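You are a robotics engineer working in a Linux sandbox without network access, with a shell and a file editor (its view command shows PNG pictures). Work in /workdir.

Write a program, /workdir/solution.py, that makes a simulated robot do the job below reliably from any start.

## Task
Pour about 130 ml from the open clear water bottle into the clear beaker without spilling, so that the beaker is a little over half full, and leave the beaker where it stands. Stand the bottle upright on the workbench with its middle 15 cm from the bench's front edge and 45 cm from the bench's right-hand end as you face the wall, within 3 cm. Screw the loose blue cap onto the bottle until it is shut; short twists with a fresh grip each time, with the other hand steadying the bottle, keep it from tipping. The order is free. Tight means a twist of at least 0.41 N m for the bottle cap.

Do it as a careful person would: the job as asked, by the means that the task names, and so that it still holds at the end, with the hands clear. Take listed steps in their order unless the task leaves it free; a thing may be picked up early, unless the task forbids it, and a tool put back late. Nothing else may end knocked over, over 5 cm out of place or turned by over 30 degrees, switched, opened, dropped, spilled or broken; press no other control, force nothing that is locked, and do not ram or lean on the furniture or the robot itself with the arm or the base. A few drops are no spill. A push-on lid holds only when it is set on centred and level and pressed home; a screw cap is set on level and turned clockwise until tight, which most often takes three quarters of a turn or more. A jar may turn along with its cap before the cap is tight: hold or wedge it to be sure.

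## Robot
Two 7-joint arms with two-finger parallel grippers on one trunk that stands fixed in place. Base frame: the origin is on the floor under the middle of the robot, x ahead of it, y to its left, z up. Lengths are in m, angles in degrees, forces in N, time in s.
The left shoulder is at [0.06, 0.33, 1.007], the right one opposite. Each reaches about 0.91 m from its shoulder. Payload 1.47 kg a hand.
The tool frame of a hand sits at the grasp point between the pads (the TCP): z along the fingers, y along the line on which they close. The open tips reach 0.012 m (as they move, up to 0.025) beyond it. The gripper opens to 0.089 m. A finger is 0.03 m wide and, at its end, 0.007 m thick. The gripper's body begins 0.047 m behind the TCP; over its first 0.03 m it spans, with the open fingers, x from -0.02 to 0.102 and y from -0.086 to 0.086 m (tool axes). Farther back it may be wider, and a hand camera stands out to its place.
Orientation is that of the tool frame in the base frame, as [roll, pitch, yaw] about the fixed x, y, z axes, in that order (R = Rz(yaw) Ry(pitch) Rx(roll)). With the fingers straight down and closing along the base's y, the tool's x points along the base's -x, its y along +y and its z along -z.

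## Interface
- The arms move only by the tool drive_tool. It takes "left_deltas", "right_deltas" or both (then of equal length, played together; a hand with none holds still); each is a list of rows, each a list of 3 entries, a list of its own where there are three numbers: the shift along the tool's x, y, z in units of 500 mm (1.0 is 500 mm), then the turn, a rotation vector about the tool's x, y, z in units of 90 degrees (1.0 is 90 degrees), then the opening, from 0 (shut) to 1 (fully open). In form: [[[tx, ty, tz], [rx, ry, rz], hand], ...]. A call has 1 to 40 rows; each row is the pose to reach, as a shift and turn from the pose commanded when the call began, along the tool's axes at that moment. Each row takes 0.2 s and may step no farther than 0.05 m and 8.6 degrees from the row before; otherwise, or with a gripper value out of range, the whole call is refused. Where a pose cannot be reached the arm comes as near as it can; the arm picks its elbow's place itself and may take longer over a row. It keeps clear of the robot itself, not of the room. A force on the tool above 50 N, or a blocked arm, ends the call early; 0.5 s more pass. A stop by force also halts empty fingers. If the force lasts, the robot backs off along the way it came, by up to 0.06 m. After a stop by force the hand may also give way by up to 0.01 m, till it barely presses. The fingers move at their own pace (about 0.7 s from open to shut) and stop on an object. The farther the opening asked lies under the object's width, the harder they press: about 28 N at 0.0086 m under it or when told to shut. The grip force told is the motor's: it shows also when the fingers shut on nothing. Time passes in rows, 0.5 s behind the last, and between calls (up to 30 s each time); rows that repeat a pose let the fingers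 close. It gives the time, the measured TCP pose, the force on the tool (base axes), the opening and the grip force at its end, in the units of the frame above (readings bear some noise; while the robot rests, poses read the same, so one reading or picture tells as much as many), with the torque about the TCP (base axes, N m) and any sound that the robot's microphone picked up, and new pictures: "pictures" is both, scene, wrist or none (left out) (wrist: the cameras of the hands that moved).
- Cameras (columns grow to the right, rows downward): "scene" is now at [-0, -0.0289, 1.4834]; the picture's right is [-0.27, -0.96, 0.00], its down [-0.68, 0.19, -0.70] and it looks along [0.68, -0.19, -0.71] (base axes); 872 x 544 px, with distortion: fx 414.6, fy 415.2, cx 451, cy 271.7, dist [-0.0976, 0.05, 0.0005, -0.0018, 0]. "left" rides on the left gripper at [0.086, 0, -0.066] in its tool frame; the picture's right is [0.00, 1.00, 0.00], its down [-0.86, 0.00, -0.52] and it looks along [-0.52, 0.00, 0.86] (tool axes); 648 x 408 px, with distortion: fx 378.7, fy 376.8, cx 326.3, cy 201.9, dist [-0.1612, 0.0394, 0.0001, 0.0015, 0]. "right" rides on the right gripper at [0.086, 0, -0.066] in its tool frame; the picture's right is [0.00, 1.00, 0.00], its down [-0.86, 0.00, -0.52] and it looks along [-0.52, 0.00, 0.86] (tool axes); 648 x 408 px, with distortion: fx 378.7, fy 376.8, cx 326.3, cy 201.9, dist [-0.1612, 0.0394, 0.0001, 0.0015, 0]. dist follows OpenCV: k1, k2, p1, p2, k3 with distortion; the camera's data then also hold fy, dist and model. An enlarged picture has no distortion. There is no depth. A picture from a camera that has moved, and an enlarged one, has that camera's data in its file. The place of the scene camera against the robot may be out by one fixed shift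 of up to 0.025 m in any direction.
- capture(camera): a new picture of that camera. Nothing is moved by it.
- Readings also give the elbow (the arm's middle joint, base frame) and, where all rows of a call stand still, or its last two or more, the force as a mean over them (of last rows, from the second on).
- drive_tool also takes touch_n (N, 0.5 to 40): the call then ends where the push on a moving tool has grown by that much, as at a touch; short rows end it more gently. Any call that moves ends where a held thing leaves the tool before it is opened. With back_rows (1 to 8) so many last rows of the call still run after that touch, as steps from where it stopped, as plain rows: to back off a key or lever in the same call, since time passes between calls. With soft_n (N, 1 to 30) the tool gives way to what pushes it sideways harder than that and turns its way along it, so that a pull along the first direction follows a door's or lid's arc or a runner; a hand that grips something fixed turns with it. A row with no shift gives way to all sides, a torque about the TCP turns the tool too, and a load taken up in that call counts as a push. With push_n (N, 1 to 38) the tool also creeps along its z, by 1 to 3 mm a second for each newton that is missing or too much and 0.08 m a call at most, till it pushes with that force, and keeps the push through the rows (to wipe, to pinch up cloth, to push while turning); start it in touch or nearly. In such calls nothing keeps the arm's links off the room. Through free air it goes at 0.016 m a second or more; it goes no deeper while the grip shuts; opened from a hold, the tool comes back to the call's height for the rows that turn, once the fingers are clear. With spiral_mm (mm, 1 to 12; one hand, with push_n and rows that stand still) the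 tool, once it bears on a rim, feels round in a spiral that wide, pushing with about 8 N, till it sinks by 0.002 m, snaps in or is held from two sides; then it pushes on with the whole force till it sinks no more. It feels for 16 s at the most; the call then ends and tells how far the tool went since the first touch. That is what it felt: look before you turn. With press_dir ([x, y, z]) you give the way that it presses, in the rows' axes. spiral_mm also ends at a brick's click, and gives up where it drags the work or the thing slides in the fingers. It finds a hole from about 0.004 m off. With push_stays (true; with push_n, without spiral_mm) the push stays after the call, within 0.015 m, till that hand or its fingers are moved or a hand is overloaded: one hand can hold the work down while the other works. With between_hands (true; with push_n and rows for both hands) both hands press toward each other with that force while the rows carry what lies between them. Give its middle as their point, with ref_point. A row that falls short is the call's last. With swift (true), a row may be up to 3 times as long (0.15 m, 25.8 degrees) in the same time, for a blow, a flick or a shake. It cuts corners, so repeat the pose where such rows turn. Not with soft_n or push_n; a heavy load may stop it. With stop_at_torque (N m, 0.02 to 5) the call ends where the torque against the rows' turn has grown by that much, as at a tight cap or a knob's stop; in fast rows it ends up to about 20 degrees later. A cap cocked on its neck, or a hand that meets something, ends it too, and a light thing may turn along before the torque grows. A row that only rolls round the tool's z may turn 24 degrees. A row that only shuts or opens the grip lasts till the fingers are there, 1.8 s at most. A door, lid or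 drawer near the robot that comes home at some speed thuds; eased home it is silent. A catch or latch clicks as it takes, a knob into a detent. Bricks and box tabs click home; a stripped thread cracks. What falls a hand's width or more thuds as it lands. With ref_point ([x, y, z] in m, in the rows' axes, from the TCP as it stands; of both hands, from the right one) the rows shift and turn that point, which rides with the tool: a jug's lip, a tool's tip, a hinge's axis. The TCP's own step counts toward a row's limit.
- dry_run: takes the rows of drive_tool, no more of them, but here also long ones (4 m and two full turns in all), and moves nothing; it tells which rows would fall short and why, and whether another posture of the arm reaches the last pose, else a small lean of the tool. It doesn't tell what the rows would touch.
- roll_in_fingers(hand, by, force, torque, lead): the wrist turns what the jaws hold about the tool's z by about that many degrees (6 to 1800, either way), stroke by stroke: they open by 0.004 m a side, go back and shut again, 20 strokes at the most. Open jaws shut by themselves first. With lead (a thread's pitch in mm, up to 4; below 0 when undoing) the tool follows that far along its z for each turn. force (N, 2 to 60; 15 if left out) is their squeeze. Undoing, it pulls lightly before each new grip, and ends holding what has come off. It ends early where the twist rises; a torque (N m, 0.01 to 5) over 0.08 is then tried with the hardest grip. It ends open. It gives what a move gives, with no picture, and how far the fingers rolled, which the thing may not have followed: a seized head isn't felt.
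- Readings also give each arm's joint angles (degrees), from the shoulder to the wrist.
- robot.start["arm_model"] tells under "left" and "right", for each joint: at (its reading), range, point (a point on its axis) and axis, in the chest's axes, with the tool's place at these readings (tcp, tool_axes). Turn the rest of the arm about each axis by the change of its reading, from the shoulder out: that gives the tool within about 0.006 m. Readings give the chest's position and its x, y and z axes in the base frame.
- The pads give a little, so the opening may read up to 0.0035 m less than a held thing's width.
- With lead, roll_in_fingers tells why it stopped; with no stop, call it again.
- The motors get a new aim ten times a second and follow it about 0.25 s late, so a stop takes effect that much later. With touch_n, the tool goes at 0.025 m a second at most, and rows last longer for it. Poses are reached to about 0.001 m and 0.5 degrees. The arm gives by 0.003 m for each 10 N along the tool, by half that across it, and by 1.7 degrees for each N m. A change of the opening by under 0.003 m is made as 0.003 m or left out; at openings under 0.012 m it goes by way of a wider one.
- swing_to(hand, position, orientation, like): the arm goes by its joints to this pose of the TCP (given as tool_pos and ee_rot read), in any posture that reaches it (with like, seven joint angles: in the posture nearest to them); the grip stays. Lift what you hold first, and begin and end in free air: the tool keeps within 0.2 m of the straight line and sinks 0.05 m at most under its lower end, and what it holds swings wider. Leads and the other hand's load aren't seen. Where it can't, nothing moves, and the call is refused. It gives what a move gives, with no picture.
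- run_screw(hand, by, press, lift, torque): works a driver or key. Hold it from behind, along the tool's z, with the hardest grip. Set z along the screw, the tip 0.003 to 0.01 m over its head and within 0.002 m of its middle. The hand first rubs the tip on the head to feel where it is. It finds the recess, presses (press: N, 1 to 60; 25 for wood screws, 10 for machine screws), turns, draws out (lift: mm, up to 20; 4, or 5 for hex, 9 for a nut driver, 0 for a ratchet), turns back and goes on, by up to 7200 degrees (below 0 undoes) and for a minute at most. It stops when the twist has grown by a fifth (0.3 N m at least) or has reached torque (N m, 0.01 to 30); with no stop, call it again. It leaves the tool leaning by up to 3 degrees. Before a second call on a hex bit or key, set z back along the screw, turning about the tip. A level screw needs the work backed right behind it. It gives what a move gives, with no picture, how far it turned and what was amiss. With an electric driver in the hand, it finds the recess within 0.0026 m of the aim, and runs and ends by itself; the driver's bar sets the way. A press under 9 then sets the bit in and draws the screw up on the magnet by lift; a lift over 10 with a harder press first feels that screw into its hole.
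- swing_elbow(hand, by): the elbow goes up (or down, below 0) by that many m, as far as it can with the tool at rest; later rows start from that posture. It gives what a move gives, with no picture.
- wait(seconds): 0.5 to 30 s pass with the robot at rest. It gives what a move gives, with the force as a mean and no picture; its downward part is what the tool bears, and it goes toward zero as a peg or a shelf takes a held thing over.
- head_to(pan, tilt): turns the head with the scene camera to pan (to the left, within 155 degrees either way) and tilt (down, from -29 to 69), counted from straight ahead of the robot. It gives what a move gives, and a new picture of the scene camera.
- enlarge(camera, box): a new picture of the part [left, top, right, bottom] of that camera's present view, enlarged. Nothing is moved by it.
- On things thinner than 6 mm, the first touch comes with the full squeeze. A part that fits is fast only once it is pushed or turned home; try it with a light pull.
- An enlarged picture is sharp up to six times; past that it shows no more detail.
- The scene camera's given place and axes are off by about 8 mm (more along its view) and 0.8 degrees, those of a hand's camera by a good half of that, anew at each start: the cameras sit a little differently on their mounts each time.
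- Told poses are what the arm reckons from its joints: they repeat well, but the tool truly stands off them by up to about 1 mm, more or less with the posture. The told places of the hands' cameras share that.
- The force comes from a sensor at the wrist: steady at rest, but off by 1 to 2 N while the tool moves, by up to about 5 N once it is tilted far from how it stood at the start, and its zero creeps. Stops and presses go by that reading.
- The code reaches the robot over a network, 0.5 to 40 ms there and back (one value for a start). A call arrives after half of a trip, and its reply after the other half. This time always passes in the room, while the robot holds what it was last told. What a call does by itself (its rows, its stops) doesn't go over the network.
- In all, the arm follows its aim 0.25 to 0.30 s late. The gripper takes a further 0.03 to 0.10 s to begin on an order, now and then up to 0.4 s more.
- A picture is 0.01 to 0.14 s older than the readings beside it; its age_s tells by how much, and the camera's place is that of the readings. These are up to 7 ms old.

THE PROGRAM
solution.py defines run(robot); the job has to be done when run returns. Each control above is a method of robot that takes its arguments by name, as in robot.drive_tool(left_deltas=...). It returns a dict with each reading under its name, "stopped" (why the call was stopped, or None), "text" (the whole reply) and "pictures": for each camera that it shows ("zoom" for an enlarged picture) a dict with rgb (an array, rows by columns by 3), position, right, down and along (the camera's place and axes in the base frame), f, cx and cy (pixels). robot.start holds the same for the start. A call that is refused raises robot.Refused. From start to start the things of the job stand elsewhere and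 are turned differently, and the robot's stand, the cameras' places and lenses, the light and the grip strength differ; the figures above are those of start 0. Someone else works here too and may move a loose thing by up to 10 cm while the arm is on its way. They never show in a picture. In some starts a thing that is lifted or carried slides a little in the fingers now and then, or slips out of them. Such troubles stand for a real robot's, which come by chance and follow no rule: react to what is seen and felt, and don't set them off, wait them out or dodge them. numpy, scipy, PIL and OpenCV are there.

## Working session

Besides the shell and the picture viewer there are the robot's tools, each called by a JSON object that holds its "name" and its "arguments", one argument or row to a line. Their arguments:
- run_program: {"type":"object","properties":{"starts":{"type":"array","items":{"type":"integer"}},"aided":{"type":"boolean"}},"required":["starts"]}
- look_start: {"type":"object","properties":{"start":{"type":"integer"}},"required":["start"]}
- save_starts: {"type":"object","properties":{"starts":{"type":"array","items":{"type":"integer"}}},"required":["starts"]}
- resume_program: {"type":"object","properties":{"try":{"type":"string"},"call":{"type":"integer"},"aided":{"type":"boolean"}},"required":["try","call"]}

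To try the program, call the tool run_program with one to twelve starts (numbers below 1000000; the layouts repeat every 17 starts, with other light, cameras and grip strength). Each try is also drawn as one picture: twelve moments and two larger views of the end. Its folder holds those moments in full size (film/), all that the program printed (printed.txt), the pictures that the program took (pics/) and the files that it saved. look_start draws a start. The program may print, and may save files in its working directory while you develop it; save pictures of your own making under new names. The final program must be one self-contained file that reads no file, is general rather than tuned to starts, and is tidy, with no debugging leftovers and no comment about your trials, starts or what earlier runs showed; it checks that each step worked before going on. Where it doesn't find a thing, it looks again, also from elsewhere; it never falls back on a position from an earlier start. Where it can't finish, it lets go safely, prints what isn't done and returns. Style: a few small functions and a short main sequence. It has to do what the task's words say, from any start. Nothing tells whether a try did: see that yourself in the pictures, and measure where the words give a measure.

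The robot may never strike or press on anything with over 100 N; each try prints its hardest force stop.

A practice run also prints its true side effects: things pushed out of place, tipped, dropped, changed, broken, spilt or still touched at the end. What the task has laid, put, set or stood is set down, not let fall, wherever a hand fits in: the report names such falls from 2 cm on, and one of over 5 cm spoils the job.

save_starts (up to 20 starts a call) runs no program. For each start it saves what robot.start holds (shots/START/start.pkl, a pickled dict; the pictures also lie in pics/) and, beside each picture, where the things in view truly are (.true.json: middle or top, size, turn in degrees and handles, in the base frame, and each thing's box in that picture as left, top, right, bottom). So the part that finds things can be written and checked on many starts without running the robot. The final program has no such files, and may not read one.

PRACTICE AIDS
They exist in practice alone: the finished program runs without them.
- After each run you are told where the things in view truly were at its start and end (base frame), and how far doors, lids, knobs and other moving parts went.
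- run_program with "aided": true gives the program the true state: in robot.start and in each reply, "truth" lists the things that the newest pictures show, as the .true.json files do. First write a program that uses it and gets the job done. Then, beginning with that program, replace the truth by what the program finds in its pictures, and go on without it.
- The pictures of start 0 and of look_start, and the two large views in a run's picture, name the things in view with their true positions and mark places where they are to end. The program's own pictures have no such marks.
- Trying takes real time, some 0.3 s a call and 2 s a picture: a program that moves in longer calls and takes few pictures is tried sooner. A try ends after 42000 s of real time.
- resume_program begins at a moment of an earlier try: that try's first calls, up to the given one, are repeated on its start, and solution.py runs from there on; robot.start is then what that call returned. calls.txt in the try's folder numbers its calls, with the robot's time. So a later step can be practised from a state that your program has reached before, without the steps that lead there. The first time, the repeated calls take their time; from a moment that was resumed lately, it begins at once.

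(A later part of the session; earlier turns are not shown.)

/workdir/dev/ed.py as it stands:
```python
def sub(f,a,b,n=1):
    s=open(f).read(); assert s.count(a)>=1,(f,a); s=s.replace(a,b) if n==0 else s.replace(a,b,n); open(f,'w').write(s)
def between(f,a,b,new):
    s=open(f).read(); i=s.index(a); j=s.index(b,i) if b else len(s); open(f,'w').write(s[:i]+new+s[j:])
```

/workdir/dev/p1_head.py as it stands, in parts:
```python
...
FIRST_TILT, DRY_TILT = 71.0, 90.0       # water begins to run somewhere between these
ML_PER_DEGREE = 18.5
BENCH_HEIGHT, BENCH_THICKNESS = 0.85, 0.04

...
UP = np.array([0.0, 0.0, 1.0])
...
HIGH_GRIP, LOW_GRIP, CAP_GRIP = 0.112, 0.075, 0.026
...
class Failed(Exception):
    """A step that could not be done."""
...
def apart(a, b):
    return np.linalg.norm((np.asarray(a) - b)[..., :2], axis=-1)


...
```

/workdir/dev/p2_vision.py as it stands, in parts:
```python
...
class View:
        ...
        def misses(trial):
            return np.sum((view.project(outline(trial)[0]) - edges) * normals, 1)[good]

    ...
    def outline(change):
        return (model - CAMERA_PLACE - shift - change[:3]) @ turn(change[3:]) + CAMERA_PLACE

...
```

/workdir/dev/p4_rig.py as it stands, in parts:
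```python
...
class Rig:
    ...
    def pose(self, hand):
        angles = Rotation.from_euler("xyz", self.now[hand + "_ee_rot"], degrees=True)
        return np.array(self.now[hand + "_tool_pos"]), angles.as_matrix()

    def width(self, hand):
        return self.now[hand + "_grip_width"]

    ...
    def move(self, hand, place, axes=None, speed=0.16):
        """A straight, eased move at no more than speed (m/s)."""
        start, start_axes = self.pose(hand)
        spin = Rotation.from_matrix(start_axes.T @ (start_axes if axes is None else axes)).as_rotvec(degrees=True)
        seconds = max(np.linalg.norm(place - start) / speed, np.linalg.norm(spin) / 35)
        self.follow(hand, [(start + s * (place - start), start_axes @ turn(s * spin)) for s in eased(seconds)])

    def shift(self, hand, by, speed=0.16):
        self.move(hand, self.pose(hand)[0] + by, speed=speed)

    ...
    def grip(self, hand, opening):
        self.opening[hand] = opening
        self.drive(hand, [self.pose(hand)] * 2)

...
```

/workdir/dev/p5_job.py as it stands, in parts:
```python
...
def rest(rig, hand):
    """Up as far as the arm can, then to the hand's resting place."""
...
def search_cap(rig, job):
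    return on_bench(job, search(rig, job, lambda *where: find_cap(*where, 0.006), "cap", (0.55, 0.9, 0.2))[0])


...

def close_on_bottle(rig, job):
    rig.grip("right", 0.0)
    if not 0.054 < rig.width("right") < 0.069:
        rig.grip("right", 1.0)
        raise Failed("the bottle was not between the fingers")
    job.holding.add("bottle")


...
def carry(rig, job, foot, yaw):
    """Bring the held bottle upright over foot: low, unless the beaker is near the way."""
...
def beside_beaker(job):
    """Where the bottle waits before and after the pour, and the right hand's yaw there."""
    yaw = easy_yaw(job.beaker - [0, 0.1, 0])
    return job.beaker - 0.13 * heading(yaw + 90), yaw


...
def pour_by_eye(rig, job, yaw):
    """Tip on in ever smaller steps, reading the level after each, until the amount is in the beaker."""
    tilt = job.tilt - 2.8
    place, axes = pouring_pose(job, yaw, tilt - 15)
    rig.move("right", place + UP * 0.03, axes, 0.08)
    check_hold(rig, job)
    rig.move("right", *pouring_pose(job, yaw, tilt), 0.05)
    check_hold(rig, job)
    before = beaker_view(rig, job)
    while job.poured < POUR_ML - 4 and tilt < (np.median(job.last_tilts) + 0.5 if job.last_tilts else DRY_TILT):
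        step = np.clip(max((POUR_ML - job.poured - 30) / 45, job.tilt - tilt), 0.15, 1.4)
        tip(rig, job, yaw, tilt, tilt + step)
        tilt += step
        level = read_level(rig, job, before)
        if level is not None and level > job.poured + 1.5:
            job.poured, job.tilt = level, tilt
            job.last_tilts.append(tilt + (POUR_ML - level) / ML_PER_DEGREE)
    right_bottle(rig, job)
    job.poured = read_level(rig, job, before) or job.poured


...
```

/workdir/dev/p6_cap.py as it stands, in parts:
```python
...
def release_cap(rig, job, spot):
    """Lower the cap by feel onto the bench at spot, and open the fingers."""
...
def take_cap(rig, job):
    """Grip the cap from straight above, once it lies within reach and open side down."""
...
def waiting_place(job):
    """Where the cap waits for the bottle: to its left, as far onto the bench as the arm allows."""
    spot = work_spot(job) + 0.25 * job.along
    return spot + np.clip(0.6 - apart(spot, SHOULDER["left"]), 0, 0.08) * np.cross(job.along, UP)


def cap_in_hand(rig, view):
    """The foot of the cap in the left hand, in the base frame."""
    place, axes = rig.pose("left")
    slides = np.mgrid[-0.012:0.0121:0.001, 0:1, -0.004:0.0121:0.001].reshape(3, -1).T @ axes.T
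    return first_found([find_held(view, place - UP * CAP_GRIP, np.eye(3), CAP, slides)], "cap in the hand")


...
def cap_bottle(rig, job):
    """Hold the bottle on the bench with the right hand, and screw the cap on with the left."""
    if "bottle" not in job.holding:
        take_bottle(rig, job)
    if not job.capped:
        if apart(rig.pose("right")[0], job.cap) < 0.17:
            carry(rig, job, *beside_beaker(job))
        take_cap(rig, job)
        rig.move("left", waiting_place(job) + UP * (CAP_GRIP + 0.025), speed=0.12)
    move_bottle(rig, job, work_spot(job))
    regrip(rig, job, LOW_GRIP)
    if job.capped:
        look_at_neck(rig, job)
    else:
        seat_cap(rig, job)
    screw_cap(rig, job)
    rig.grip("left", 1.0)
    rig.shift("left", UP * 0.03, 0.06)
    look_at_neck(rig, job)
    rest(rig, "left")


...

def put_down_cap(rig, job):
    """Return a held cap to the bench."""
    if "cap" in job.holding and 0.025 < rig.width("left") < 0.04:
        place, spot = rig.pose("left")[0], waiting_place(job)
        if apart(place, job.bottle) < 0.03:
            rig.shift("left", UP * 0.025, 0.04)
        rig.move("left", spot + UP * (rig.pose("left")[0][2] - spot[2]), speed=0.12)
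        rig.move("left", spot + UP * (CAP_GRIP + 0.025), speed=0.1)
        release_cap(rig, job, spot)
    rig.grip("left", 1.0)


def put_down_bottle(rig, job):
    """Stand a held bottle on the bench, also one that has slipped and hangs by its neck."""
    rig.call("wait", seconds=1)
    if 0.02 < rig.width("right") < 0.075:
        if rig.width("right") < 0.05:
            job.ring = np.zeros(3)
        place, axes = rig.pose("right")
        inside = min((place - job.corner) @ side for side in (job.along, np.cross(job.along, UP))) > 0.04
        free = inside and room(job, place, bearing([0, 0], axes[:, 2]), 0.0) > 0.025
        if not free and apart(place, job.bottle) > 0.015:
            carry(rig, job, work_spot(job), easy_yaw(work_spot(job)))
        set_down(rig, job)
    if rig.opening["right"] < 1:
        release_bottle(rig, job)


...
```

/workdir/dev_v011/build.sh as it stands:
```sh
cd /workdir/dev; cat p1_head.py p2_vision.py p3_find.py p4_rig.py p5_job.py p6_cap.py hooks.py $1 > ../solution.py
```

```bash
cd /workdir/dev; python3 - <<'E'
from ed import *
sub('p5_job.py','''def close_on_bottle(rig, job):
    rig.grip("right", 0.0)
    if not 0.054 < rig.width("right") < 0.069:
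''','''def holds_bottle(rig):
    return 0.054 < rig.width("right") < 0.069


def close_on_bottle(rig, job):
    rig.grip("right", 0.0)
    if not holds_bottle(rig):
''')
sub('p6_cap.py','''        if apart(rig.pose("right")[0], job.cap) < 0.17:
            carry(rig, job, *beside_beaker(job))
        take_cap(rig, job)
        rig.move("left", waiting_place(job) + UP * (CAP_GRIP + 0.025), speed=0.12)
''','''        fetch_cap(rig, job)
''')
between('p6_cap.py','def put_down_cap(','def put_down_bottle(','')
sub('p6_cap.py','''def cap_in_hand(''','''def free_left_hand(rig, job):
    """Return a held cap to the bench and bring the hand to rest; look for a cap that got away."""
    if "cap" in job.holding and 0.025 < rig.width("left") < 0.04:
        spot = waiting_place(job)
        if apart(rig.pose("left")[0], job.bottle) < 0.03:
            rig.shift("left", UP * 0.025, 0.04)
        rig.move("left", spot + UP * (rig.pose("left")[0][2] - spot[2]), speed=0.12)
        rig.move("left", spot + UP * (CAP_GRIP + 0.025), speed=0.1)
        release_cap(rig, job, spot)
    rig.grip("left", 1.0)
    rest(rig, "left")
    if "cap" in job.holding:
        job.holding.discard("cap")
        job.cap = search_cap(rig, job)


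def fetch_cap(rig, job):
    """Bring the cap low over the bench to its waiting place; again, if it slips from the fingers."""
    for _ in range(3):
        if apart(rig.pose("right")[0], job.cap) < 0.17:
            carry(rig, job, *beside_beaker(job))
        try:
            take_cap(rig, job)
            rig.move("left", waiting_place(job) + UP * (CAP_GRIP + 0.025), speed=0.12)
            return
        except Failed:
            if "cap" not in job.holding or not holds_bottle(rig):
                raise
            free_left_hand(rig, job)
    raise Failed("the cap kept slipping from the fingers")


def cap_in_hand(''')
sub('p6_cap.py','''        put_down_cap(rig, job)
        rest(rig, "left")
        if "cap" in job.holding:
            job.holding.discard("cap")
            job.cap = search_cap(rig, job)
''','''        free_left_hand(rig, job)
''')
E
sed -n '/^def look_at_cap/,$p' p6_cap.py
```

```text
def look_at_cap(rig, job, axes):
    """Look again from above, and from closer; the cap's axis, or None if it is not where it was."""
    for back, height in ((0.05, 0.14), (0.0, 0.06)):
        move_left(rig, job.cap - back * heading(bearing(SHOULDER["left"], job.cap)) + UP * height, axes)
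        seen = find_cap(rig.view("left"), job.cap, 0.12, 0.001)
        if seen is None:
            rest(rig, "left")
            job.cap = search_cap(rig, job)
            return None
        job.cap, moved = on_bench(job, seen[0]), apart(seen[0], job.cap)
        if moved > 0.02:
            return None
    return seen[1]


def grip_cap(rig, job, place, axes):
    """Come down from above onto the cap, and lift it a little."""
    rig.opening["left"] = 0.7
    move_left(rig, place + UP * 0.03, axes, 0.08)
    rig.move("left", place, speed=0.05)
    rig.grip("left", 0.0)
    if not 0.029 < rig.width("left") < 0.038:
        raise Failed("the cap was not between the fingers")
    job.holding.add("cap")
    rig.shift("left", UP * 0.025, 0.06)


def release_cap(rig, job, spot):
    """Lower the cap by feel onto the bench at spot, and open the fingers."""
    rig.lower("left", spot[2] + 0.012, 3)
    job.cap = spot
    job.holding.discard("cap")
    rig.grip("left", 0.7)
    rig.shift("left", UP * 0.025, 0.06)


def turn_cap_over(rig, job, quarters):
    """Roll the cap over by quarter turns about the line on which the fingers close."""
    start, end = downward(TURNING_YAW, 25), downward(TURNING_YAW, -60)
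    for height, hold in [(CAP[1] / 2, [0.001, 0, 0.02]), (CAP[0], [-0.007, 0, 0.018])][-quarters:]:
        grip_cap(rig, job, job.cap + UP * height - start @ hold, start)
        rig.move("left", job.cap + UP * 0.03 - end @ hold, end)
        release_cap(rig, job, job.cap)
        seen = find_cap(rig.view("left"), job.cap, 0.06, 0.001)
        job.cap = on_bench(job, first_found([seen], "turned cap")[0])
    rig.move("left", job.cap + UP * 0.08, downward(TURNING_YAW))


def take_cap(rig, job):
    """Grip the cap from straight above, once it lies within reach and open side down."""
    for _ in range(7):
        near = left_reaches(rig, job.cap + UP * 0.06, downward(-80))
        axes = downward(-80) if near else downward(bearing(SHOULDER["left"], job.cap) - 30, 22)
        rig.opening["left"] = 1.0
        axis = look_at_cap(rig, job, axes)
        if axis is None:
            continue
        if not axis[2]:
            axes = downward((bearing([0, 0], axis) + 60) % 180 - 240)
        grip_cap(rig, job, job.cap + UP * (0.008 if near else 0.01) - axes[:, 2] * (CAP_GRIP - 0.008), axes)
        if near and axis[2] > 0:
            return
        spot, turning = waiting_place(job), near or not axis[2]
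        move_left(rig, rig.pose("left")[0] + spot - job.cap, downward(TURNING_YAW) if turning else axes, 0.12)
        release_cap(rig, job, spot)
        if turning:
            turn_cap_over(rig, job, 2 if axis[2] else 1)
    raise Failed("the cap could not be picked up")


def waiting_place(job):
    """Where the cap waits for the bottle: to its left, as far onto the bench as the arm allows."""
    spot = work_spot(job) + 0.25 * job.along
    return spot + np.clip(0.6 - apart(spot, SHOULDER["left"]), 0, 0.08) * np.cross(job.along, UP)


def free_left_hand(rig, job):
    """Return a held cap to the bench and bring the hand to rest; look for a cap that got away."""
    if "cap" in job.holding and 0.025 < rig.width("left") < 0.04:
        spot = waiting_place(job)
        if apart(rig.pose("left")[0], job.bottle) < 0.03:
            rig.shift("left", UP * 0.025, 0.04)
        rig.move("left", spot + UP * (rig.pose("left")[0][2] - spot[2]), speed=0.12)
        rig.move("left", spot + UP * (CAP_GRIP + 0.025), speed=0.1)
        release_cap(rig, job, spot)
    rig.grip("left", 1.0)
    rest(rig, "left")
    if "cap" in job.holding:
        job.holding.discard("cap")
        job.cap = search_cap(rig, job)


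def fetch_cap(rig, job):
    """Bring the cap low over the bench to its waiting place; again, if it slips from the fingers."""
    for _ in range(3):
        if apart(rig.pose("right")[0], job.cap) < 0.17:
            carry(rig, job, *beside_beaker(job))
        try:
            take_cap(rig, job)
            rig.move("left", waiting_place(job) + UP * (CAP_GRIP + 0.025), speed=0.12)
            return
        except Failed:
            if "cap" not in job.holding or not holds_bottle(rig):
                raise
            free_left_hand(rig, job)
    raise Failed("the cap kept slipping from the fingers")


def cap_in_hand(rig, view):
    """The foot of the cap in the left hand, in the base frame."""
    place, axes = rig.pose("left")
    slides = np.mgrid[-0.012:0.0121:0.001, 0:1, -0.004:0.0121:0.001].reshape(3, -1).T @ axes.T
    return first_found([find_held(view, place - UP * CAP_GRIP, np.eye(3), CAP, slides)], "cap in the hand")


def look_at_neck(rig, job):
    """Hover over the bottle with the left hand, and see exactly where its neck is."""
    rig.move("left", job.bottle + UP * (BOTTLE_HEIGHT + CAP_GRIP + 0.04), downward(-120), 0.12)
    view = rig.view("left")
    foot = find_bottle(view, job.bottle, 0.02, 0.001, job.capped)
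    job.bottle = on_bench(job, first_found([foot], "bottle's neck"))
    return view


def seat_cap(rig, job):
    """Line the cap up with the bottle's collar by eye, and set it onto the neck by feel."""
    rig.move("left", waiting_place(job) + UP * (BOTTLE_HEIGHT + CAP_GRIP + 0.035), speed=0.06)
    for _ in range(3):
        view = look_at_neck(rig, job)
        hold = rig.pose("left")[0] - cap_in_hand(rig, view)
        mouth = job.bottle + hold + UP * BOTTLE_HEIGHT
        rig.move("left", mouth + UP * 0.006, speed=0.04)
        rig.lower("left", mouth[2] - 0.016, 3)
        if mouth[2] - rig.pose("left")[0][2] < 0.006:
            rig.drive("left", [rig.pose("left")] * 3, push_n=5, spiral_mm=3)
        if mouth[2] - rig.pose("left")[0][2] >= 0.006:
            job.holding.discard("cap")
            job.capped, job.twisted = True, 0.0
            return
        rig.shift("left", UP * 0.02, 0.04)
    raise Failed("the cap did not go onto the neck")


def screw_cap(rig, job):
    """Twist the seated cap on, with a fresh grip for each stroke; take it off if it jams or only spins."""
    rig.grip("left", 0.55)
    rig.move("left", job.bottle + UP * (BOTTLE_HEIGHT + 0.018), speed=0.03)
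    reply = rig.call("roll_in_fingers", hand="left", by=900, force=15, torque=TWIST, lead=3)
    job.twisted += abs(float(reply["fingers rolled"]))
    if "torque" in (reply["stopped"] or "") and job.twisted > LEAST_TURN:
        return
    rig.call("roll_in_fingers", hand="left", by=-450, force=15, torque=2 * TWIST, lead=-3)
    rig.grip("left", 0.0)
    place, axes = rig.pose("left")
    if not rig.drive("left", [(place + UP * rise, axes) for rise in (0.005, 0.01, 0.015, 0.02)], touch_n=4):
        job.capped = False
        job.holding.add("cap")
    raise Failed("the cap did not run onto its thread")


def cap_bottle(rig, job):
    """Hold the bottle on the bench with the right hand, and screw the cap on with the left."""
    if "bottle" not in job.holding:
        take_bottle(rig, job)
    if not job.capped:
        fetch_cap(rig, job)
    move_bottle(rig, job, work_spot(job))
    regrip(rig, job, LOW_GRIP)
    if job.capped:
        look_at_neck(rig, job)
    else:
        seat_cap(rig, job)
    screw_cap(rig, job)
    rig.grip("left", 1.0)
    rig.shift("left", UP * 0.03, 0.06)
    look_at_neck(rig, job)
    rest(rig, "left")


# ---------------------------------------------------------------- the whole job

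def stand_bottle(rig, job):
    """Set the bottle down at its place, and see that it stands there."""
    goal = job.place(GOAL_FROM_FRONT, GOAL_FROM_END)
    for _ in range(3):
        if "bottle" not in job.holding:
            take_bottle(rig, job)
        move_bottle(rig, job, goal)
        release_bottle(rig, job)
        look_at_bottle(rig, job, bearing([0, 0], rig.pose("right")[1][:, 2]), 0.11, 0.19)
        if apart(job.bottle, goal) < 0.012:
            rest(rig, "right")
            return
    raise Failed("the bottle does not stand at its place")


def put_down_bottle(rig, job):
    """Stand a held bottle on the bench, also one that has slipped and hangs by its neck."""
    rig.call("wait", seconds=1)
    if 0.02 < rig.width("right") < 0.075:
        if rig.width("right") < 0.05:
            job.ring = np.zeros(3)
        place, axes = rig.pose("right")
        inside = min((place - job.corner) @ side for side in (job.along, np.cross(job.along, UP))) > 0.04
        free = inside and room(job, place, bearing([0, 0], axes[:, 2]), 0.0) > 0.025
        if not free and apart(place, job.bottle) > 0.015:
            carry(rig, job, work_spot(job), easy_yaw(work_spot(job)))
        set_down(rig, job)
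    if rig.opening["right"] < 1:
        release_bottle(rig, job)


def let_go(rig, job):
    """Stop any pouring, put down what the hands hold and bring them to rest."""
    with suppress(*rig.troubles):
        if rig.opening["right"] < 1 and rig.pose("right")[1][2, 0] < 0.99:
            right_bottle(rig, job)
    with suppress(*rig.troubles):
        free_left_hand(rig, job)
    with suppress(*rig.troubles):
        put_down_bottle(rig, job)
        rest(rig, "right")


def attempt(step, rig, job):
    """Do a step, starting afresh when it fails; returns the last trouble if it never works."""
    for _ in range(5):
        try:
            return step(rig, job)
        except rig.troubles as trouble:
            reason = str(trouble)
            if step is not survey:
                let_go(rig, job)
    return reason


def run(robot):
    rig, job = Rig(robot), Job()
    steps = [(survey, "finding the things"), (pour, "pouring the water"),
             (cap_bottle, "capping the bottle"), (stand_bottle, "standing the bottle at its place")]
    for done, (step, _) in enumerate(steps):
        reason = attempt(step, rig, job)
        if reason:
            print(f"Stopped, as {reason}. Not done: {', '.join(name for _, name in steps[done:])}.")
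            return
    print(f"Done: about {job.poured:.0f} ml poured, the cap tight and the bottle at its place.")
```

```bash
cd /workdir/dev; cat p[0-9]_*.py > ../solution.py; cp ../solution.py final_a.py; cd ..; python3 - <<'E'
import ast,re,builtins,symtable
src=open('solution.py').read()
t=ast.parse(src)
top=symtable.symtable(src,'s','exec')
defined={s.get_name() for s in top.get_symbols() if s.is_assigned() or s.is_imported() or s.is_namespace()}
def walk(tb):
    for s in tb.get_symbols():
        if s.is_global() and s.is_referenced() and s.get_name() not in defined and not hasattr(builtins,s.get_name()): print('UNDEFINED',tb.get_name(),s.get_name())
    for c in tb.get_children(): walk(c)
walk(top)
print('unused',[n for n in defined if len(re.findall(r'\b'+re.escape(n)+r'\b',src))<2])
print('long',[i+1 for i,l in enumerate(src.split('\n')) if len(l)>120], 'lines',src.count('\n'))
print('triple blanks',src.count('\n\n\n\n'))
E
grep -n "#" solution.py | grep -v -- "-----" | cut -c1-150; grep -n -i "open(\|pickle\|truth\|debug\|print(\|trial\|sleep" solution.py
```

```text
unused []
long [] lines 1176
triple blanks 0
17:# The job.
20:TWIST = 0.58                    # N m
21:LEAST_TURN = 150                # a cap that is tight sooner than this sits askew
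23:# The things, as (radius, height) of upright cylinders.
25:RING = (0.017, 0.0016)          # the blue collar on the bottle's neck
26:CAPPED = (0.017, 0.0208)        # the collar and the shut cap over it
28:BEAKER_BORE, BEAKER_ZERO = 0.0304, 0.0092       # the inner radius, and the height at which its scale begins
32:FIRST_TILT, DRY_TILT = 71.0, 90.0       # water begins to run somewhere between these
36:# The robot.
43:TURNING_YAW = -255              # the left hand's yaw while it turns the cap over
45:# Heights of the tool over a thing's foot.
47:SLID_GRIP = 0.145               # the farthest that the bottle can slide and still be held
578:        self.ring = None            # the held bottle's collar, in the right tool's frame
580:        self.poured, self.tilt = 0.0, FIRST_TILT + 2.8      # the latest reading of the level, and the tilt then
581:        self.last_tilts = []        # the tilts at which, by each reading, the pour will be complete
582:        self.capped = False         # whether the cap is on the neck, tight or not
583:        self.twisted = 0.0          # how far it has been turned there
201:        def misses(trial):
202:            return np.sum((view.project(outline(trial)[0]) - edges) * normals, 1)[good]
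1174:            print(f"Stopped, as {reason}. Not done: {', '.join(name for _, name in steps[done:])}.")
1176:    print(f"Done: about {job.poured:.0f} ml poured, the cap tight and the bottle at its place.")
```

```bash
cd /workdir/dev; python3 - <<'E'
from ed import *
sub('p2_vision.py','def misses(trial):','def misses(guess):'); sub('p2_vision.py','outline(trial)','outline(guess)')
sub('p1_head.py','ML_PER_DEGREE = 18.5\n','TILT_STEP, ML_PER_DEGREE = 1.4, 18.5    # the largest step of a pour, and what a degree more lets out\n')
sub('p5_job.py','''        self.poured, self.tilt = 0.0, FIRST_TILT + 2.8      # the latest reading of the level, and the tilt then
''','''        self.poured = 0.0           # the latest reading of the level
        self.tilt = FIRST_TILT + 2 * TILT_STEP      # the tilt up to which no more water runs
''')
sub('p5_job.py','tilt = job.tilt - 2.8','tilt = job.tilt - 2 * TILT_STEP')
sub('p5_job.py','0.15, 1.4)','0.15, TILT_STEP)')
E
cat p[0-9]_*.py > ../solution.py; cp ../solution.py final_a.py; cd ..; python3 -c "
import runpy; m=runpy.run_path('solution.py'); print(m['Job']().tilt, callable(m['run']))"; awk 'length>120' solution.py; md5sum solution.py
```

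```text
73.8 True
95dfa7e007bd50f44e1c9192d54ee915  solution.py
```

{"name": "run_program", "arguments": {
  "starts": [1003,2024,3150,4283,5401,6527,7649,8771,9893,12346,54321,777777]
}}

```text
start 1003: the program ran to its end; ended at 200 s after 133 calls; force stops 0; side effects: none; picture: runs/021_start1003/film.png
truly, at the start (base frame, m): water bottle middle [0.599, 0.051, 0.944], turned 29.0 degrees; beaker middle [0.607, -0.21, 0.893], turned 145.0 degrees; workbench middle [0.95, 0.7, 0.425], turned -90.0 degrees
truly, at the end (base frame, m): water bottle middle [0.702, 0.165, 0.944], turned 28.0 degrees; beaker middle [0.607, -0.21, 0.893], turned 145.0 degrees; workbench middle [0.95, 0.7, 0.425], turned -90.0 degrees; bottle cap middle [0.702, 0.165, 1.034], turned -41.0 degrees
truly, parts that move: solder spool turns from 0 (shut) to 360 (open) degrees: -0 at the start, -0 to -0 on the way, -0 at the end; right bay's plus spring slides from 0 (shut) to 2 (open) mm: -0 at the start, -0 to -0 on the way, -0 at the end; left bay's plus spring slides from 0 (shut) to 2 (open) mm: -0 at the start, -0 to -0 on the way, -0 at the end; servo tester switch turns from -12 (shut) to 12 (open) degrees: -12 at the start, -12 to -12 on the way, -12 at the end; servo tester dial turns from -90 (shut) to 90 (open) degrees: 0 at the start, 0 to 0 on the way, 0 at the end; station switch turns from -12 (shut) to 12 (open) degrees: -12 at the start, -12 to -12 on the way, -12 at the end; encoder knob turns from 0 (shut) to 360 (open) degrees: 0 at the start, 0 to 0 on the way, 0 at the end; temperature dial turns from -100 (shut) to 100 (open) degrees: 0 at the start, 0 to 0 on the way, 0 at the end
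Done: about 132 ml poured, the cap tight and the bottle at its place.

start 2024: the program ran to its end; ended at 205 s after 137 calls; force stops 0; side effects: none; picture: runs/021_start2024/film.png
truly, at the start (base frame, m): water bottle middle [0.593, -0.046, 0.944], turned 149.0 degrees; beaker middle [0.62, -0.341, 0.893], turned 40.0 degrees; workbench middle [0.9, 0.6, 0.425], turned -90.0 degrees
truly, at the end (base frame, m): water bottle middle [0.656, 0.062, 0.944], turned 144.0 degrees; beaker middle [0.62, -0.341, 0.893], turned 40.0 degrees; workbench middle [0.9, 0.6, 0.425], turned -90.0 degrees; bottle cap middle [0.656, 0.062, 1.034], turned -47.0 degrees
truly, parts that move: solder spool turns from 0 (shut) to 360 (open) degrees: -0 at the start, -0 to -0 on the way, -0 at the end; left bay's plus spring slides from 0 (shut) to 2 (open) mm: -0 at the start, -0 to -0 on the way, -0 at the end; right bay's plus spring slides from 0 (shut) to 2 (open) mm: -0 at the start, -0 to -0 on the way, -0 at the end; servo tester switch turns from -12 (shut) to 12 (open) degrees: -12 at the start, -12 to -12 on the way, -12 at the end; servo tester dial turns from -90 (shut) to 90 (open) degrees: 0 at the start, 0 to 0 on the way, 0 at the end; station switch turns from -12 (shut) to 12 (open) degrees: -12 at the start, -12 to -12 on the way, -12 at the end; temperature dial turns from -100 (shut) to 100 (open) degrees: 0 at the start, 0 to 0 on the way, 0 at the end
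Done: about 131 ml poured, the cap tight and the bottle at its place.

start 3150: the program ran to its end; ended at 216 s after 142 calls; force stops 0; side effects: none; picture: runs/021_start3150/film.png
truly, at the start (base frame, m): water bottle middle [0.676, -0.047, 0.944], turned 179.0 degrees; beaker middle [0.679, -0.143, 0.893], turned -105.0 degrees; workbench middle [0.9, 0.65, 0.425], turned -90.0 degrees
truly, at the end (base frame, m): water bottle middle [0.649, 0.115, 0.944], turned -179.0 degrees; beaker middle [0.679, -0.143, 0.893], turned -105.0 degrees; workbench middle [0.9, 0.65, 0.425], turned -90.0 degrees; bottle cap middle [0.649, 0.115, 1.034], turned -42.0 degrees
truly, parts that move: solder spool turns from 0 (shut) to 360 (open) degrees: -0 at the start, -0 to -0 on the way, -0 at the end; left bay's plus spring slides from 0 (shut) to 2 (open) mm: -0 at the start, -0 to -0 on the way, -0 at the end; right bay's plus spring slides from 0 (shut) to 2 (open) mm: -0 at the start, -0 to -0 on the way, -0 at the end; temperature dial turns from -100 (shut) to 100 (open) degrees: 0 at the start, 0 to 0 on the way, 0 at the end; servo tester switch turns from -12 (shut) to 12 (open) degrees: -12 at the start, -12 to -12 on the way, -12 at the end; station switch turns from -12 (shut) to 12 (open) degrees: -12 at the start, -12 to -12 on the way, -12 at the end
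Done: about 132 ml poured, the cap tight and the bottle at its place.

start 4283: the program ran to its end; ended at 207 s after 139 calls; force stops 0; side effects: none; picture: runs/021_start4283/film.png
truly, at the start (base frame, m): water bottle middle [0.663, 0.074, 0.944], turned -43.0 degrees; beaker middle [0.633, -0.19, 0.893], turned -120.0 degrees; workbench middle [0.95, 0.7, 0.425], turned -90.0 degrees
truly, at the end (base frame, m): water bottle middle [0.7, 0.163, 0.944], turned -33.0 degrees; beaker middle [0.633, -0.19, 0.893], turned -120.0 degrees; workbench middle [0.95, 0.7, 0.425], turned -90.0 degrees; bottle cap middle [0.7, 0.163, 1.034], turned -36.0 degrees
truly, parts that move: solder spool turns from 0 (shut) to 360 (open) degrees: -0 at the start, -0 to -0 on the way, -0 at the end; left bay's plus spring slides from 0 (shut) to 2 (open) mm: -0 at the start, -0 to -0 on the way, -0 at the end; right bay's plus spring slides from 0 (shut) to 2 (open) mm: -0 at the start, -0 to -0 on the way, -0 at the end; servo tester switch turns from -12 (shut) to 12 (open) degrees: -12 at the start, -12 to -12 on the way, -12 at the end; servo tester dial turns from -90 (shut) to 90 (open) degrees: 0 at the start, 0 to 0 on the way, 0 at the end; encoder knob turns from 0 (shut) to 360 (open) degrees: 0 at the start, 0 to 0 on the way, 0 at the end; station switch turns from -12 (shut) to 12 (open) degrees: -12 at the start, -12 to -12 on the way, -12 at the end; temperature dial turns from -100 (shut) to 100 (open) degrees: 0 at the start, 0 to 0 on the way, 0 at the end
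Done: about 131 ml poured, the cap tight and the bottle at its place.

start 5401: the program ran to its end; ended at 272 s after 181 calls; force stops 0; side effects: none; picture: runs/021_start5401/film.png
truly, at the start (base frame, m): water bottle middle [0.592, -0.069, 0.944], turned 151.0 degrees; beaker middle [0.603, -0.229, 0.893], turned -138.0 degrees; workbench middle [0.95, 0.6, 0.425], turned -90.0 degrees
truly, at the end (base frame, m): water bottle middle [0.702, 0.06, 0.944], turned 150.0 degrees; beaker middle [0.603, -0.229, 0.893], turned -138.0 degrees; workbench middle [0.95, 0.6, 0.425], turned -90.0 degrees; bottle cap middle [0.702, 0.06, 1.033], turned -50.0 degrees
truly, parts that move: solder spool turns from 0 (shut) to 360 (open) degrees: -0 at the start, -0 to -0 on the way, -0 at the end; servo tester switch turns from -12 (shut) to 12 (open) degrees: -12 at the start, -12 to -12 on the way, -12 at the end; servo tester dial turns from -90 (shut) to 90 (open) degrees: 0 at the start, 0 to 0 on the way, 0 at the end; encoder knob turns from 0 (shut) to 360 (open) degrees: 0 at the start, 0 to 0 on the way, 0 at the end; station switch turns from -12 (shut) to 12 (open) degrees: -12 at the start, -12 to -12 on the way, -12 at the end
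Done: about 130 ml poured, the cap tight and the bottle at its place.

start 6527: the program ran to its end; ended at 202 s after 134 calls; force stops 0; side effects: none; picture: runs/021_start6527/film.png
truly, at the start (base frame, m): water bottle middle [0.663, 0.074, 0.944], turned -43.0 degrees; beaker middle [0.633, -0.19, 0.893], turned -120.0 degrees; workbench middle [0.95, 0.7, 0.425], turned -90.0 degrees
truly, at the end (base frame, m): water bottle middle [0.698, 0.164, 0.944], turned -32.0 degrees; beaker middle [0.633, -0.19, 0.893], turned -120.0 degrees; workbench middle [0.95, 0.7, 0.425], turned -90.0 degrees; bottle cap middle [0.698, 0.164, 1.034], turned -39.0 degrees
truly, parts that move: solder spool turns from 0 (shut) to 360 (open) degrees: -0 at the start, -0 to -0 on the way, -0 at the end; right bay's plus spring slides from 0 (shut) to 2 (open) mm: -0 at the start, -0 to -0 on the way, -0 at the end; temperature dial turns from -100 (shut) to 100 (open) degrees: 0 at the start, 0 to 0 on the way, 0 at the end; left bay's plus spring slides from 0 (shut) to 2 (open) mm: -0 at the start, -0 to -0 on the way, -0 at the end; servo tester switch turns from -12 (shut) to 12 (open) degrees: -12 at the start, -12 to -12 on the way, -12 at the end; servo tester dial turns from -90 (shut) to 90 (open) degrees: 0 at the start, 0 to 0 on the way, 0 at the end; encoder knob turns from 0 (shut) to 360 (open) degrees: 0 at the start, 0 to 0 on the way, 0 at the end; station switch turns from -12 (shut) to 12 (open) degrees: -12 at the start, -12 to -12 on the way, -12 at the end
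Done: about 131 ml poured, the cap tight and the bottle at its place.

start 7649: the program ran to its end; ended at 326 s after 190 calls; force stops 0; side effects: none; picture: runs/021_start7649/film.png
truly, at the start (base frame, m): water bottle middle [0.663, 0.074, 0.944], turned -43.0 degrees; beaker middle [0.633, -0.19, 0.893], turned -120.0 degrees; workbench middle [0.95, 0.7, 0.425], turned -90.0 degrees
truly, at the end (base frame, m): water bottle middle [0.709, 0.166, 0.944], turned -32.0 degrees; beaker middle [0.633, -0.19, 0.893], turned -120.0 degrees; workbench middle [0.95, 0.7, 0.425], turned -90.0 degrees; bottle cap middle [0.709, 0.166, 1.034], turned -38.0 degrees
truly, parts that move: solder spool turns from 0 (shut) to 360 (open) degrees: -0 at the start, -0 to -0 on the way, -0 at the end; left bay's plus spring slides from 0 (shut) to 2 (open) mm: -0 at the start, -0 to -0 on the way, -0 at the end; right bay's plus spring slides from 0 (shut) to 2 (open) mm: -0 at the start, -0 to -0 on the way, -0 at the end; servo tester switch turns from -12 (shut) to 12 (open) degrees: -12 at the start, -12 to -12 on the way, -12 at the end; servo tester dial turns from -90 (shut) to 90 (open) degrees: 0 at the start, 0 to 0 on the way, 0 at the end; encoder knob turns from 0 (shut) to 360 (open) degrees: 0 at the start, 0 to 0 on the way, 0 at the end; station switch turns from -12 (shut) to 12 (open) degrees: -12 at the start, -12 to -12 on the way, -12 at the end; temperature dial turns from -100 (shut) to 100 (open) degrees: 0 at the start, 0 to 0 on the way, 0 at the end
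Done: about 126 ml poured, the cap tight and the bottle at its place.

start 8771: the program ran to its end; ended at 377 s after 228 calls; force stops 0; side effects: none; picture: runs/021_start8771/film.png
truly, at the start (base frame, m): water bottle middle [0.663, 0.074, 0.944], turned -43.0 degrees; beaker middle [0.633, -0.19, 0.893], turned -120.0 degrees; workbench middle [0.95, 0.7, 0.425], turned -90.0 degrees
truly, at the end (base frame, m): water bottle middle [0.696, 0.164, 0.944], turned -32.0 degrees; beaker middle [0.633, -0.19, 0.893], turned -120.0 degrees; workbench middle [0.95, 0.7, 0.425], turned -90.0 degrees; bottle cap middle [0.696, 0.164, 1.034], turned -91.0 degrees
truly, parts that move: solder spool turns from 0 (shut) to 360 (open) degrees: -0 at the start, -0 to -0 on the way, -0 at the end; left bay's plus spring slides from 0 (shut) to 2 (open) mm: -0 at the start, -0 to -0 on the way, -0 at the end; right bay's plus spring slides from 0 (shut) to 2 (open) mm: -0 at the start, -0 to -0 on the way, -0 at the end; servo tester switch turns from -12 (shut) to 12 (open) degrees: -12 at the start, -12 to -12 on the way, -12 at the end; servo tester dial turns from -90 (shut) to 90 (open) degrees: 0 at the start, 0 to 0 on the way, 0 at the end; encoder knob turns from 0 (shut) to 360 (open) degrees: 0 at the start, 0 to 0 on the way, 0 at the end; station switch turns from -12 (shut) to 12 (open) degrees: -12 at the start, -12 to -12 on the way, -12 at the end
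Done: about 128 ml poured, the cap tight and the bottle at its place.

start 9893: the program ran to its end; ended at 204 s after 133 calls; force stops 0; side effects: none; picture: runs/021_start9893/film.png
truly, at the start (base frame, m): water bottle middle [0.663, 0.074, 0.944], turned -43.0 degrees; beaker middle [0.633, -0.19, 0.893], turned -120.0 degrees; workbench middle [0.95, 0.7, 0.425], turned -90.0 degrees
truly, at the end (base frame, m): water bottle middle [0.704, 0.166, 0.944], turned -38.0 degrees; beaker middle [0.633, -0.19, 0.893], turned -120.0 degrees; workbench middle [0.95, 0.7, 0.425], turned -90.0 degrees; bottle cap middle [0.704, 0.166, 1.034], turned -38.0 degrees
truly, parts that move: solder spool turns from 0 (shut) to 360 (open) degrees: -0 at the start, -0 to -0 on the way, -0 at the end; left bay's plus spring slides from 0 (shut) to 2 (open) mm: -0 at the start, -0 to -0 on the way, -0 at the end; right bay's plus spring slides from 0 (shut) to 2 (open) mm: -0 at the start, -0 to -0 on the way, -0 at the end; servo tester switch turns from -12 (shut) to 12 (open) degrees: -12 at the start, -12 to -12 on the way, -12 at the end; servo tester dial turns from -90 (shut) to 90 (open) degrees: 0 at the start, 0 to 0 on the way, 0 at the end; encoder knob turns from 0 (shut) to 360 (open) degrees: 0 at the start, 0 to 0 on the way, 0 at the end; station switch turns from -12 (shut) to 12 (open) degrees: -12 at the start, -12 to -12 on the way, -12 at the end; temperature dial turns from -100 (shut) to 100 (open) degrees: 0 at the start, 0 to 0 on the way, 0 at the end
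Done: about 130 ml poured, the cap tight and the bottle at its place.

start 12346: the program ran to its end; ended at 203 s after 139 calls; force stops 0; side effects: none; picture: runs/021_start12346/film.png
truly, at the start (base frame, m): water bottle middle [0.637, 0.009, 0.944], turned 95.0 degrees; beaker middle [0.827, -0.184, 0.893], turned -106.0 degrees; workbench middle [1.0, 0.7, 0.425], turned -90.0 degrees
truly, at the end (base frame, m): water bottle middle [0.752, 0.164, 0.944], turned 115.0 degrees; beaker middle [0.827, -0.184, 0.893], turned -106.0 degrees; workbench middle [1.0, 0.7, 0.425], turned -90.0 degrees; bottle cap middle [0.752, 0.164, 1.034], turned -37.0 degrees
truly, parts that move: solder spool turns from 0 (shut) to 360 (open) degrees: -0 at the start, -0 to -0 on the way, -0 at the end; right bay's plus spring slides from 0 (shut) to 2 (open) mm: -0 at the start, -0 to -0 on the way, -0 at the end; left bay's plus spring slides from 0 (shut) to 2 (open) mm: -0 at the start, -0 to -0 on the way, -0 at the end; servo tester switch turns from -12 (shut) to 12 (open) degrees: -12 at the start, -12 to -12 on the way, -12 at the end; servo tester dial turns from -90 (shut) to 90 (open) degrees: 0 at the start, 0 to 0 on the way, 0 at the end; encoder knob turns from 0 (shut) to 360 (open) degrees: 0 at the start, 0 to 0 on the way, 0 at the end; station switch turns from -12 (shut) to 12 (open) degrees: -12 at the start, -12 to -12 on the way, -12 at the end; temperature dial turns from -100 (shut) to 100 (open) degrees: 0 at the start, 0 to 0 on the way, 0 at the end
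Done: about 130 ml poured, the cap tight and the bottle at its place.

start 54321: the program ran to its end; ended at 385 s after 246 calls; force stops 0; side effects: none; picture: runs/021_start54321/film.png
truly, at the start (base frame, m): water bottle middle [0.673, 0.037, 0.944], turned 44.0 degrees; beaker middle [0.651, -0.269, 0.893], turned -116.0 degrees; workbench middle [0.95, 0.65, 0.425], turned -90.0 degrees
truly, at the end (base frame, m): water bottle middle [0.698, 0.113, 0.944], turned 55.0 degrees; beaker middle [0.651, -0.269, 0.893], turned -116.0 degrees; workbench middle [0.95, 0.65, 0.425], turned -90.0 degrees; bottle cap middle [0.698, 0.113, 1.033], turned -142.0 degrees
truly, parts that move: solder spool turns from 0 (shut) to 360 (open) degrees: -0 at the start, -0 to -0 on the way, -0 at the end; left bay's plus spring slides from 0 (shut) to 2 (open) mm: -0 at the start, -0 to -0 on the way, -0 at the end; temperature dial turns from -100 (shut) to 100 (open) degrees: 0 at the start, 0 to 0 on the way, 0 at the end; right bay's plus spring slides from 0 (shut) to 2 (open) mm: -0 at the start, -0 to -0 on the way, -0 at the end; servo tester switch turns from -12 (shut) to 12 (open) degrees: -12 at the start, -12 to -12 on the way, -12 at the end; servo tester dial turns from -90 (shut) to 90 (open) degrees: 0 at the start, 0 to 0 on the way, 0 at the end; encoder knob turns from 0 (shut) to 360 (open) degrees: 0 at the start, 0 to 0 on the way, 0 at the end; station switch turns from -12 (shut) to 12 (open) degrees: -12 at the start, -12 to -12 on the way, -12 at the end
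Done: about 133 ml poured, the cap tight and the bottle at its place.

start 777777: the program ran to its end; ended at 193 s after 133 calls; force stops 0; side effects: none; picture: runs/021_start777777/film.png
truly, at the start (base frame, m): water bottle middle [0.577, 0.016, 0.944], turned 70.0 degrees; beaker middle [0.723, -0.22, 0.893], turned -139.0 degrees; workbench middle [0.9, 0.7, 0.425], turned -90.0 degrees
truly, at the end (base frame, m): water bottle middle [0.652, 0.163, 0.944], turned 78.0 degrees; beaker middle [0.723, -0.22, 0.893], turned -139.0 degrees; workbench middle [0.9, 0.7, 0.425], turned -90.0 degrees; bottle cap middle [0.652, 0.163, 1.034], turned -42.0 degrees
truly, parts that move: solder spool turns from 0 (shut) to 360 (open) degrees: -0 at the start, -0 to -0 on the way, -0 at the end; temperature dial turns from -100 (shut) to 100 (open) degrees: 0 at the start, 0 to 0 on the way, 0 at the end; left bay's plus spring slides from 0 (shut) to 2 (open) mm: -0 at the start, -0 to -0 on the way, -0 at the end; right bay's plus spring slides from 0 (shut) to 2 (open) mm: -0 at the start, -0 to -0 on the way, -0 at the end; servo tester switch turns from -12 (shut) to 12 (open) degrees: -12 at the start, -12 to -12 on the way, -12 at the end; encoder knob turns from 0 (shut) to 360 (open) degrees: 0 at the start, 0 to 0 on the way, 0 at the end; servo tester dial turns from -90 (shut) to 90 (open) degrees: 0 at the start, 0 to 0 on the way, 0 at the end; station switch turns from -12 (shut) to 12 (open) degrees: -12 at the start, -12 to -12 on the way, -12 at the end
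Done: about 132 ml poured, the cap tight and the bottle at its place.
```

```bash
cd /workdir/runs; ls 021_start7649 021_start7649/pics | head -30; for s in 5401 7649 8771 54321; do echo == $s; awk '{printf "%s:%s:%s ", $1,int($2),substr($4,1,4)}' 021_start$s/calls.txt | sed 's/:driv//g' | tr ' ' '\n' | awk -F: '$3!="" && $1>84 {printf "%s@%s:%s ",$1,$2,$3}'; echo; ls 021_start$s/pics/*.png | sed 's/.*\///; s/.png//' | awk -F_ '$1>46' | tr '\n' ' '; echo; done; cat 021_start7649/pics/$(ls 021_start7649/pics | grep json | tail -1) | head -c 700
```

```text
021_start7649:
calls.txt
film
film.png
pics
printed.txt
solution.py

021_start7649/pics:
000_left.json
000_left.png
000_right.json
000_right.png
000_scene.json
000_scene.png
004_left.json
004_left.png
005_right.json
005_right.png
006_scene.json
006_scene.png
007_scene.json
007_scene.png
008_zoom.json
008_zoom.png
009_zoom.json
009_zoom.png
010_zoom.json
010_zoom.png
013_right.json
== 5401
85@79:enla 88@85:enla 90@91:dry_ 92@95:capt 93@95:dry_ 95@96:capt 97@98:capt 106@114:enla 107@114:dry_ 109@118:capt 110@118:dry_ 112@119:capt 114@121:capt 120@128:dry_ 131@159:capt 137@184:roll 143@199:swin 144@200:wait 151@214:capt 152@214:dry_ 154@216:capt 162@229:capt 165@246:roll 169@250:capt 171@253:dry_ 179@267:capt 
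047_zoom 050_right 051_zoom 053_right 054_zoom 056_right 057_zoom 059_right 060_zoom 063_right 064_zoom 066_right 067_zoom 069_right 070_zoom 073_right 074_zoom 076_right 077_zoom 079_right 080_zoom 082_right 083_zoom 086_right 087_zoom 089_right 090_zoom 092_right 093_zoom 095_right 096_zoom 100_zoom 105_left 109_left 111_left 123_zoom 126_left 129_left 132_left 153_left 177_right 180_right 189_left 197_left 208_right 
== 7649
85@178:enla 86@178:capt 88@181:capt 90@183:capt 91@183:enla 93@184:capt 94@184:enla 96@186:capt 97@186:enla 99@187:capt 100@187:enla 102@189:capt 103@189:enla 105@190:capt 106@190:enla 108@192:capt 109@192:enla 111@193:capt 112@194:enla 114@195:capt 115@195:enla 117@197:capt 118@197:enla 120@198:capt 121@198:enla 123@200:capt 124@200:enla 126@201:capt 127@201:enla 129@203:capt 130@203:enla 132@204:capt 133@204:enla 135@206:capt 136@206:enla 138@207:capt 139@207:enla 141@209:capt 142@209:enla 145@214:enla 147@220:dry_ 149@224:capt 151@226:capt 157@234:dry_ 168@263:capt 174@297:roll 178@304:capt 180@308:dry_ 188@321:capt 
064_right 067_right 076_zoom 077_right 096_right 099_right 108_zoom 109_right 111_right 113_right 114_zoom 116_right 117_zoom 119_right 120_zoom 123_right 124_zoom 126_right 127_zoom 129_right 130_zoom 132_right 133_zoom 135_right 136_zoom 138_right 139_zoom 141_right 142_zoom 145_right 146_zoom 148_right 149_zoom 151_right 152_zoom 154_right 155_zoom 157_right 158_zoom 160_right 161_zoom 163_right 164_zoom 167_right 168_zoom 171_zoom 176_left 178_left 198_left 209_left 220_right 
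== 8771
85@128:capt 86@128:enla 88@129:capt 89@130:enla 91@131:capt 92@131:enla 94@133:capt 95@133:enla 97@134:capt 98@134:enla 100@136:capt 101@136:enla 103@137:capt 104@137:enla 106@139:capt 107@139:enla 110@144:enla 112@150:dry_ 114@154:capt 115@154:dry_ 117@155:capt 119@157:capt 125@166:dry_ 137@196:enla 138@198:wait 145@212:capt 146@212:dry_ 148@214:capt 151@218:dry_ 153@221:capt 154@221:dry_ 156@222:capt 158@224:capt 178@261:capt 188@280:capt 190@283:dry_ 193@292:capt 195@294:capt 207@315:capt 212@347:roll 216@354:capt 218@358:dry_ 226@371:capt 
052_right 055_right 065_zoom 066_right 068_right 070_right 071_zoom 074_right 075_zoom 077_right 078_zoom 080_right 081_zoom 083_right 084_zoom 087_right 088_zoom 090_right 091_zoom 093_right 094_zoom 096_right 097_zoom 099_right 100_zoom 103_right 104_zoom 106_right 107_zoom 109_right 110_zoom 112_right 113_zoom 116_right 117_zoom 119_right 120_zoom 122_right 123_zoom 125_right 126_zoom 130_zoom 135_left 138_left 140_left 162_zoom 171_right 174_right 180_left 183_left 185_left 207_left 219_left 224_left 226_left 240_left 250_left 261_right 
== 54321
85@79:capt 86@79:enla 89@85:enla 91@91:dry_ 93@95:capt 95@97:capt 101@106:dry_ 113@135:enla 114@137:wait 121@151:capt 122@151:dry_ 124@153:capt 127@157:dry_ 129@161:capt 131@162:capt 140@181:enla 141@181:dry_ 143@184:capt 145@186:capt 165@222:capt 175@249:enla 176@252:dry_ 178@256:capt 180@257:capt 194@277:enla 195@278:wait 202@292:capt 203@292:dry_ 205@294:capt 208@298:dry_ 210@301:capt 212@303:capt 224@323:capt 230@356:roll 234@363:capt 236@366:dry_ 244@379:capt 
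048_right 049_zoom 051_right 052_zoom 055_right 056_zoom 058_right 059_zoom 061_right 062_zoom 064_right 065_zoom 068_right 069_zoom 071_right 072_zoom 074_right 075_zoom 077_right 078_zoom 081_right 082_zoom 084_right 085_zoom 087_right 088_zoom 090_right 091_zoom 094_right 095_zoom 097_right 098_zoom 102_zoom 107_left 110_left 132_zoom 142_right 145_right 151_left 153_left 164_zoom 167_left 170_left 192_left 204_zoom 208_left 210_left 225_zoom 234_right 237_right 243_left 245_left 258_left 270_left 281_right 
{"position": [0.5324, 0.1238, 1.1274], "right": [0.2165, -0.9763, -0.0011], "down": [-0.5081, -0.1117, -0.854], "along": [0.8336, 0.1854, -0.5202], "f": 378.7, "cx": 326.3, "cy": 201.9, "fy": 376.8, "dist": [-0.1612, 0.0394, 0.0001, 0.0015, 0], "model": "radial", "age_s": 0.079}
```

```bash
cd /workdir/runs; cat > /workdir/dev/mp.py <<'E'
import sys,glob,cv2,numpy as np
ims=[]
for a in sys.argv[3:]:
    s,ks=a.split(':')
    for k in ks.split(','):
        f=glob.glob(f'/workdir/runs/021_start{s}/pics/{int(k):03d}_*.png')[0]
        W=int(sys.argv[2]); im=cv2.resize(cv2.imread(f),(W,W*5//8),interpolation=cv2.INTER_AREA)
        cv2.putText(im,s+' '+f.split('/')[-1][:-4],(3,14),0,.45,(0,255,255),1); ims.append(im)
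c=int(sys.argv[1])
while len(ims)%c: ims.append(ims[0]*0)
cv2.imwrite('/workdir/view/a.png',np.vstack([np.hstack(ims[i:i+c]) for i in range(0,len(ims),c)]))
E
for s in 7649 8771; do echo == $s; awk '{printf "%s:%s:%s ", $1,int($2),substr($4,1,4)}' 021_start$s/calls.txt | tr ' ' '\n' | awk -F: '$3!="driv" && $1>10 && $1<86 {printf "%s@%s:%s ",$1,$2,$3}'; echo; ls 021_start$s/pics/*.png | sed 's/.*\///; s/.png//' | awk -F_ '$1>12 && $1<115' | tr '\n' ' '; echo; done; sed -n 131,146p 021_start5401/calls.txt | tr '\n' ';'; python3 /workdir/dev/mp.py 4 360 5401:105,109,111,123,126,129,132,153,177,180,189,197
```

```text
== 7649
11@18:capt 12@18:capt 13@24:swin 15@27:capt 16@27:dry_ 18@29:capt 23@43:dry_ 25@49:enla 26@49:capt 28@53:capt 30@54:capt 31@54:enla 33@56:capt 34@56:enla 39@69:wait 50@97:capt 51@97:dry_ 53@99:capt 58@114:dry_ 60@120:enla 61@120:capt 64@128:wait 75@155:capt 76@155:dry_ 78@157:capt 83@172:dry_ 85@178:enla 
013_right 014_right 018_right 022_right 032_zoom 033_right 035_right 038_right 039_zoom 041_right 042_zoom 064_right 067_right 076_zoom 077_right 096_right 099_right 108_zoom 109_right 111_right 113_right 114_zoom 
== 8771
11@17:capt 12@18:capt 13@23:swin 15@26:capt 16@27:dry_ 18@28:capt 23@42:dry_ 25@48:enla 26@48:capt 29@57:wait 40@83:capt 41@83:dry_ 43@85:capt 48@101:dry_ 50@107:enla 51@107:capt 53@111:capt 55@112:capt 56@112:enla 58@114:capt 59@114:enla 61@115:capt 62@115:enla 64@117:capt 65@117:enla 67@118:capt 68@119:enla 70@120:capt 71@120:enla 73@122:capt 74@122:enla 76@123:capt 77@123:enla 79@125:capt 80@125:enla 82@126:capt 83@126:enla 85@128:capt 
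013_right 014_right 018_right 021_right 032_zoom 033_right 052_right 055_right 065_zoom 066_right 068_right 070_right 071_zoom 074_right 075_zoom 077_right 078_zoom 080_right 081_zoom 083_right 084_zoom 087_right 088_zoom 090_right 091_zoom 093_right 094_zoom 096_right 097_zoom 099_right 100_zoom 103_right 104_zoom 106_right 107_zoom 109_right 110_zoom 112_right 113_zoom 
131 159.8 s capture;132 161.7 s drive_tool;133 163.7 s drive_tool;134 164.8 s drive_tool;135 166.0 s drive_tool;136 166.9 s drive_tool;137 184.3 s roll_in_fingers;138 185.7 s drive_tool;139 187.0 s drive_tool;140 190.2 s drive_tool;141 191.2 s drive_tool;142 193.1 s drive_tool;143 199.3 s swing_to;144 200.9 s wait;145 201.9 s drive_tool;146 203.1 s drive_tool;
```

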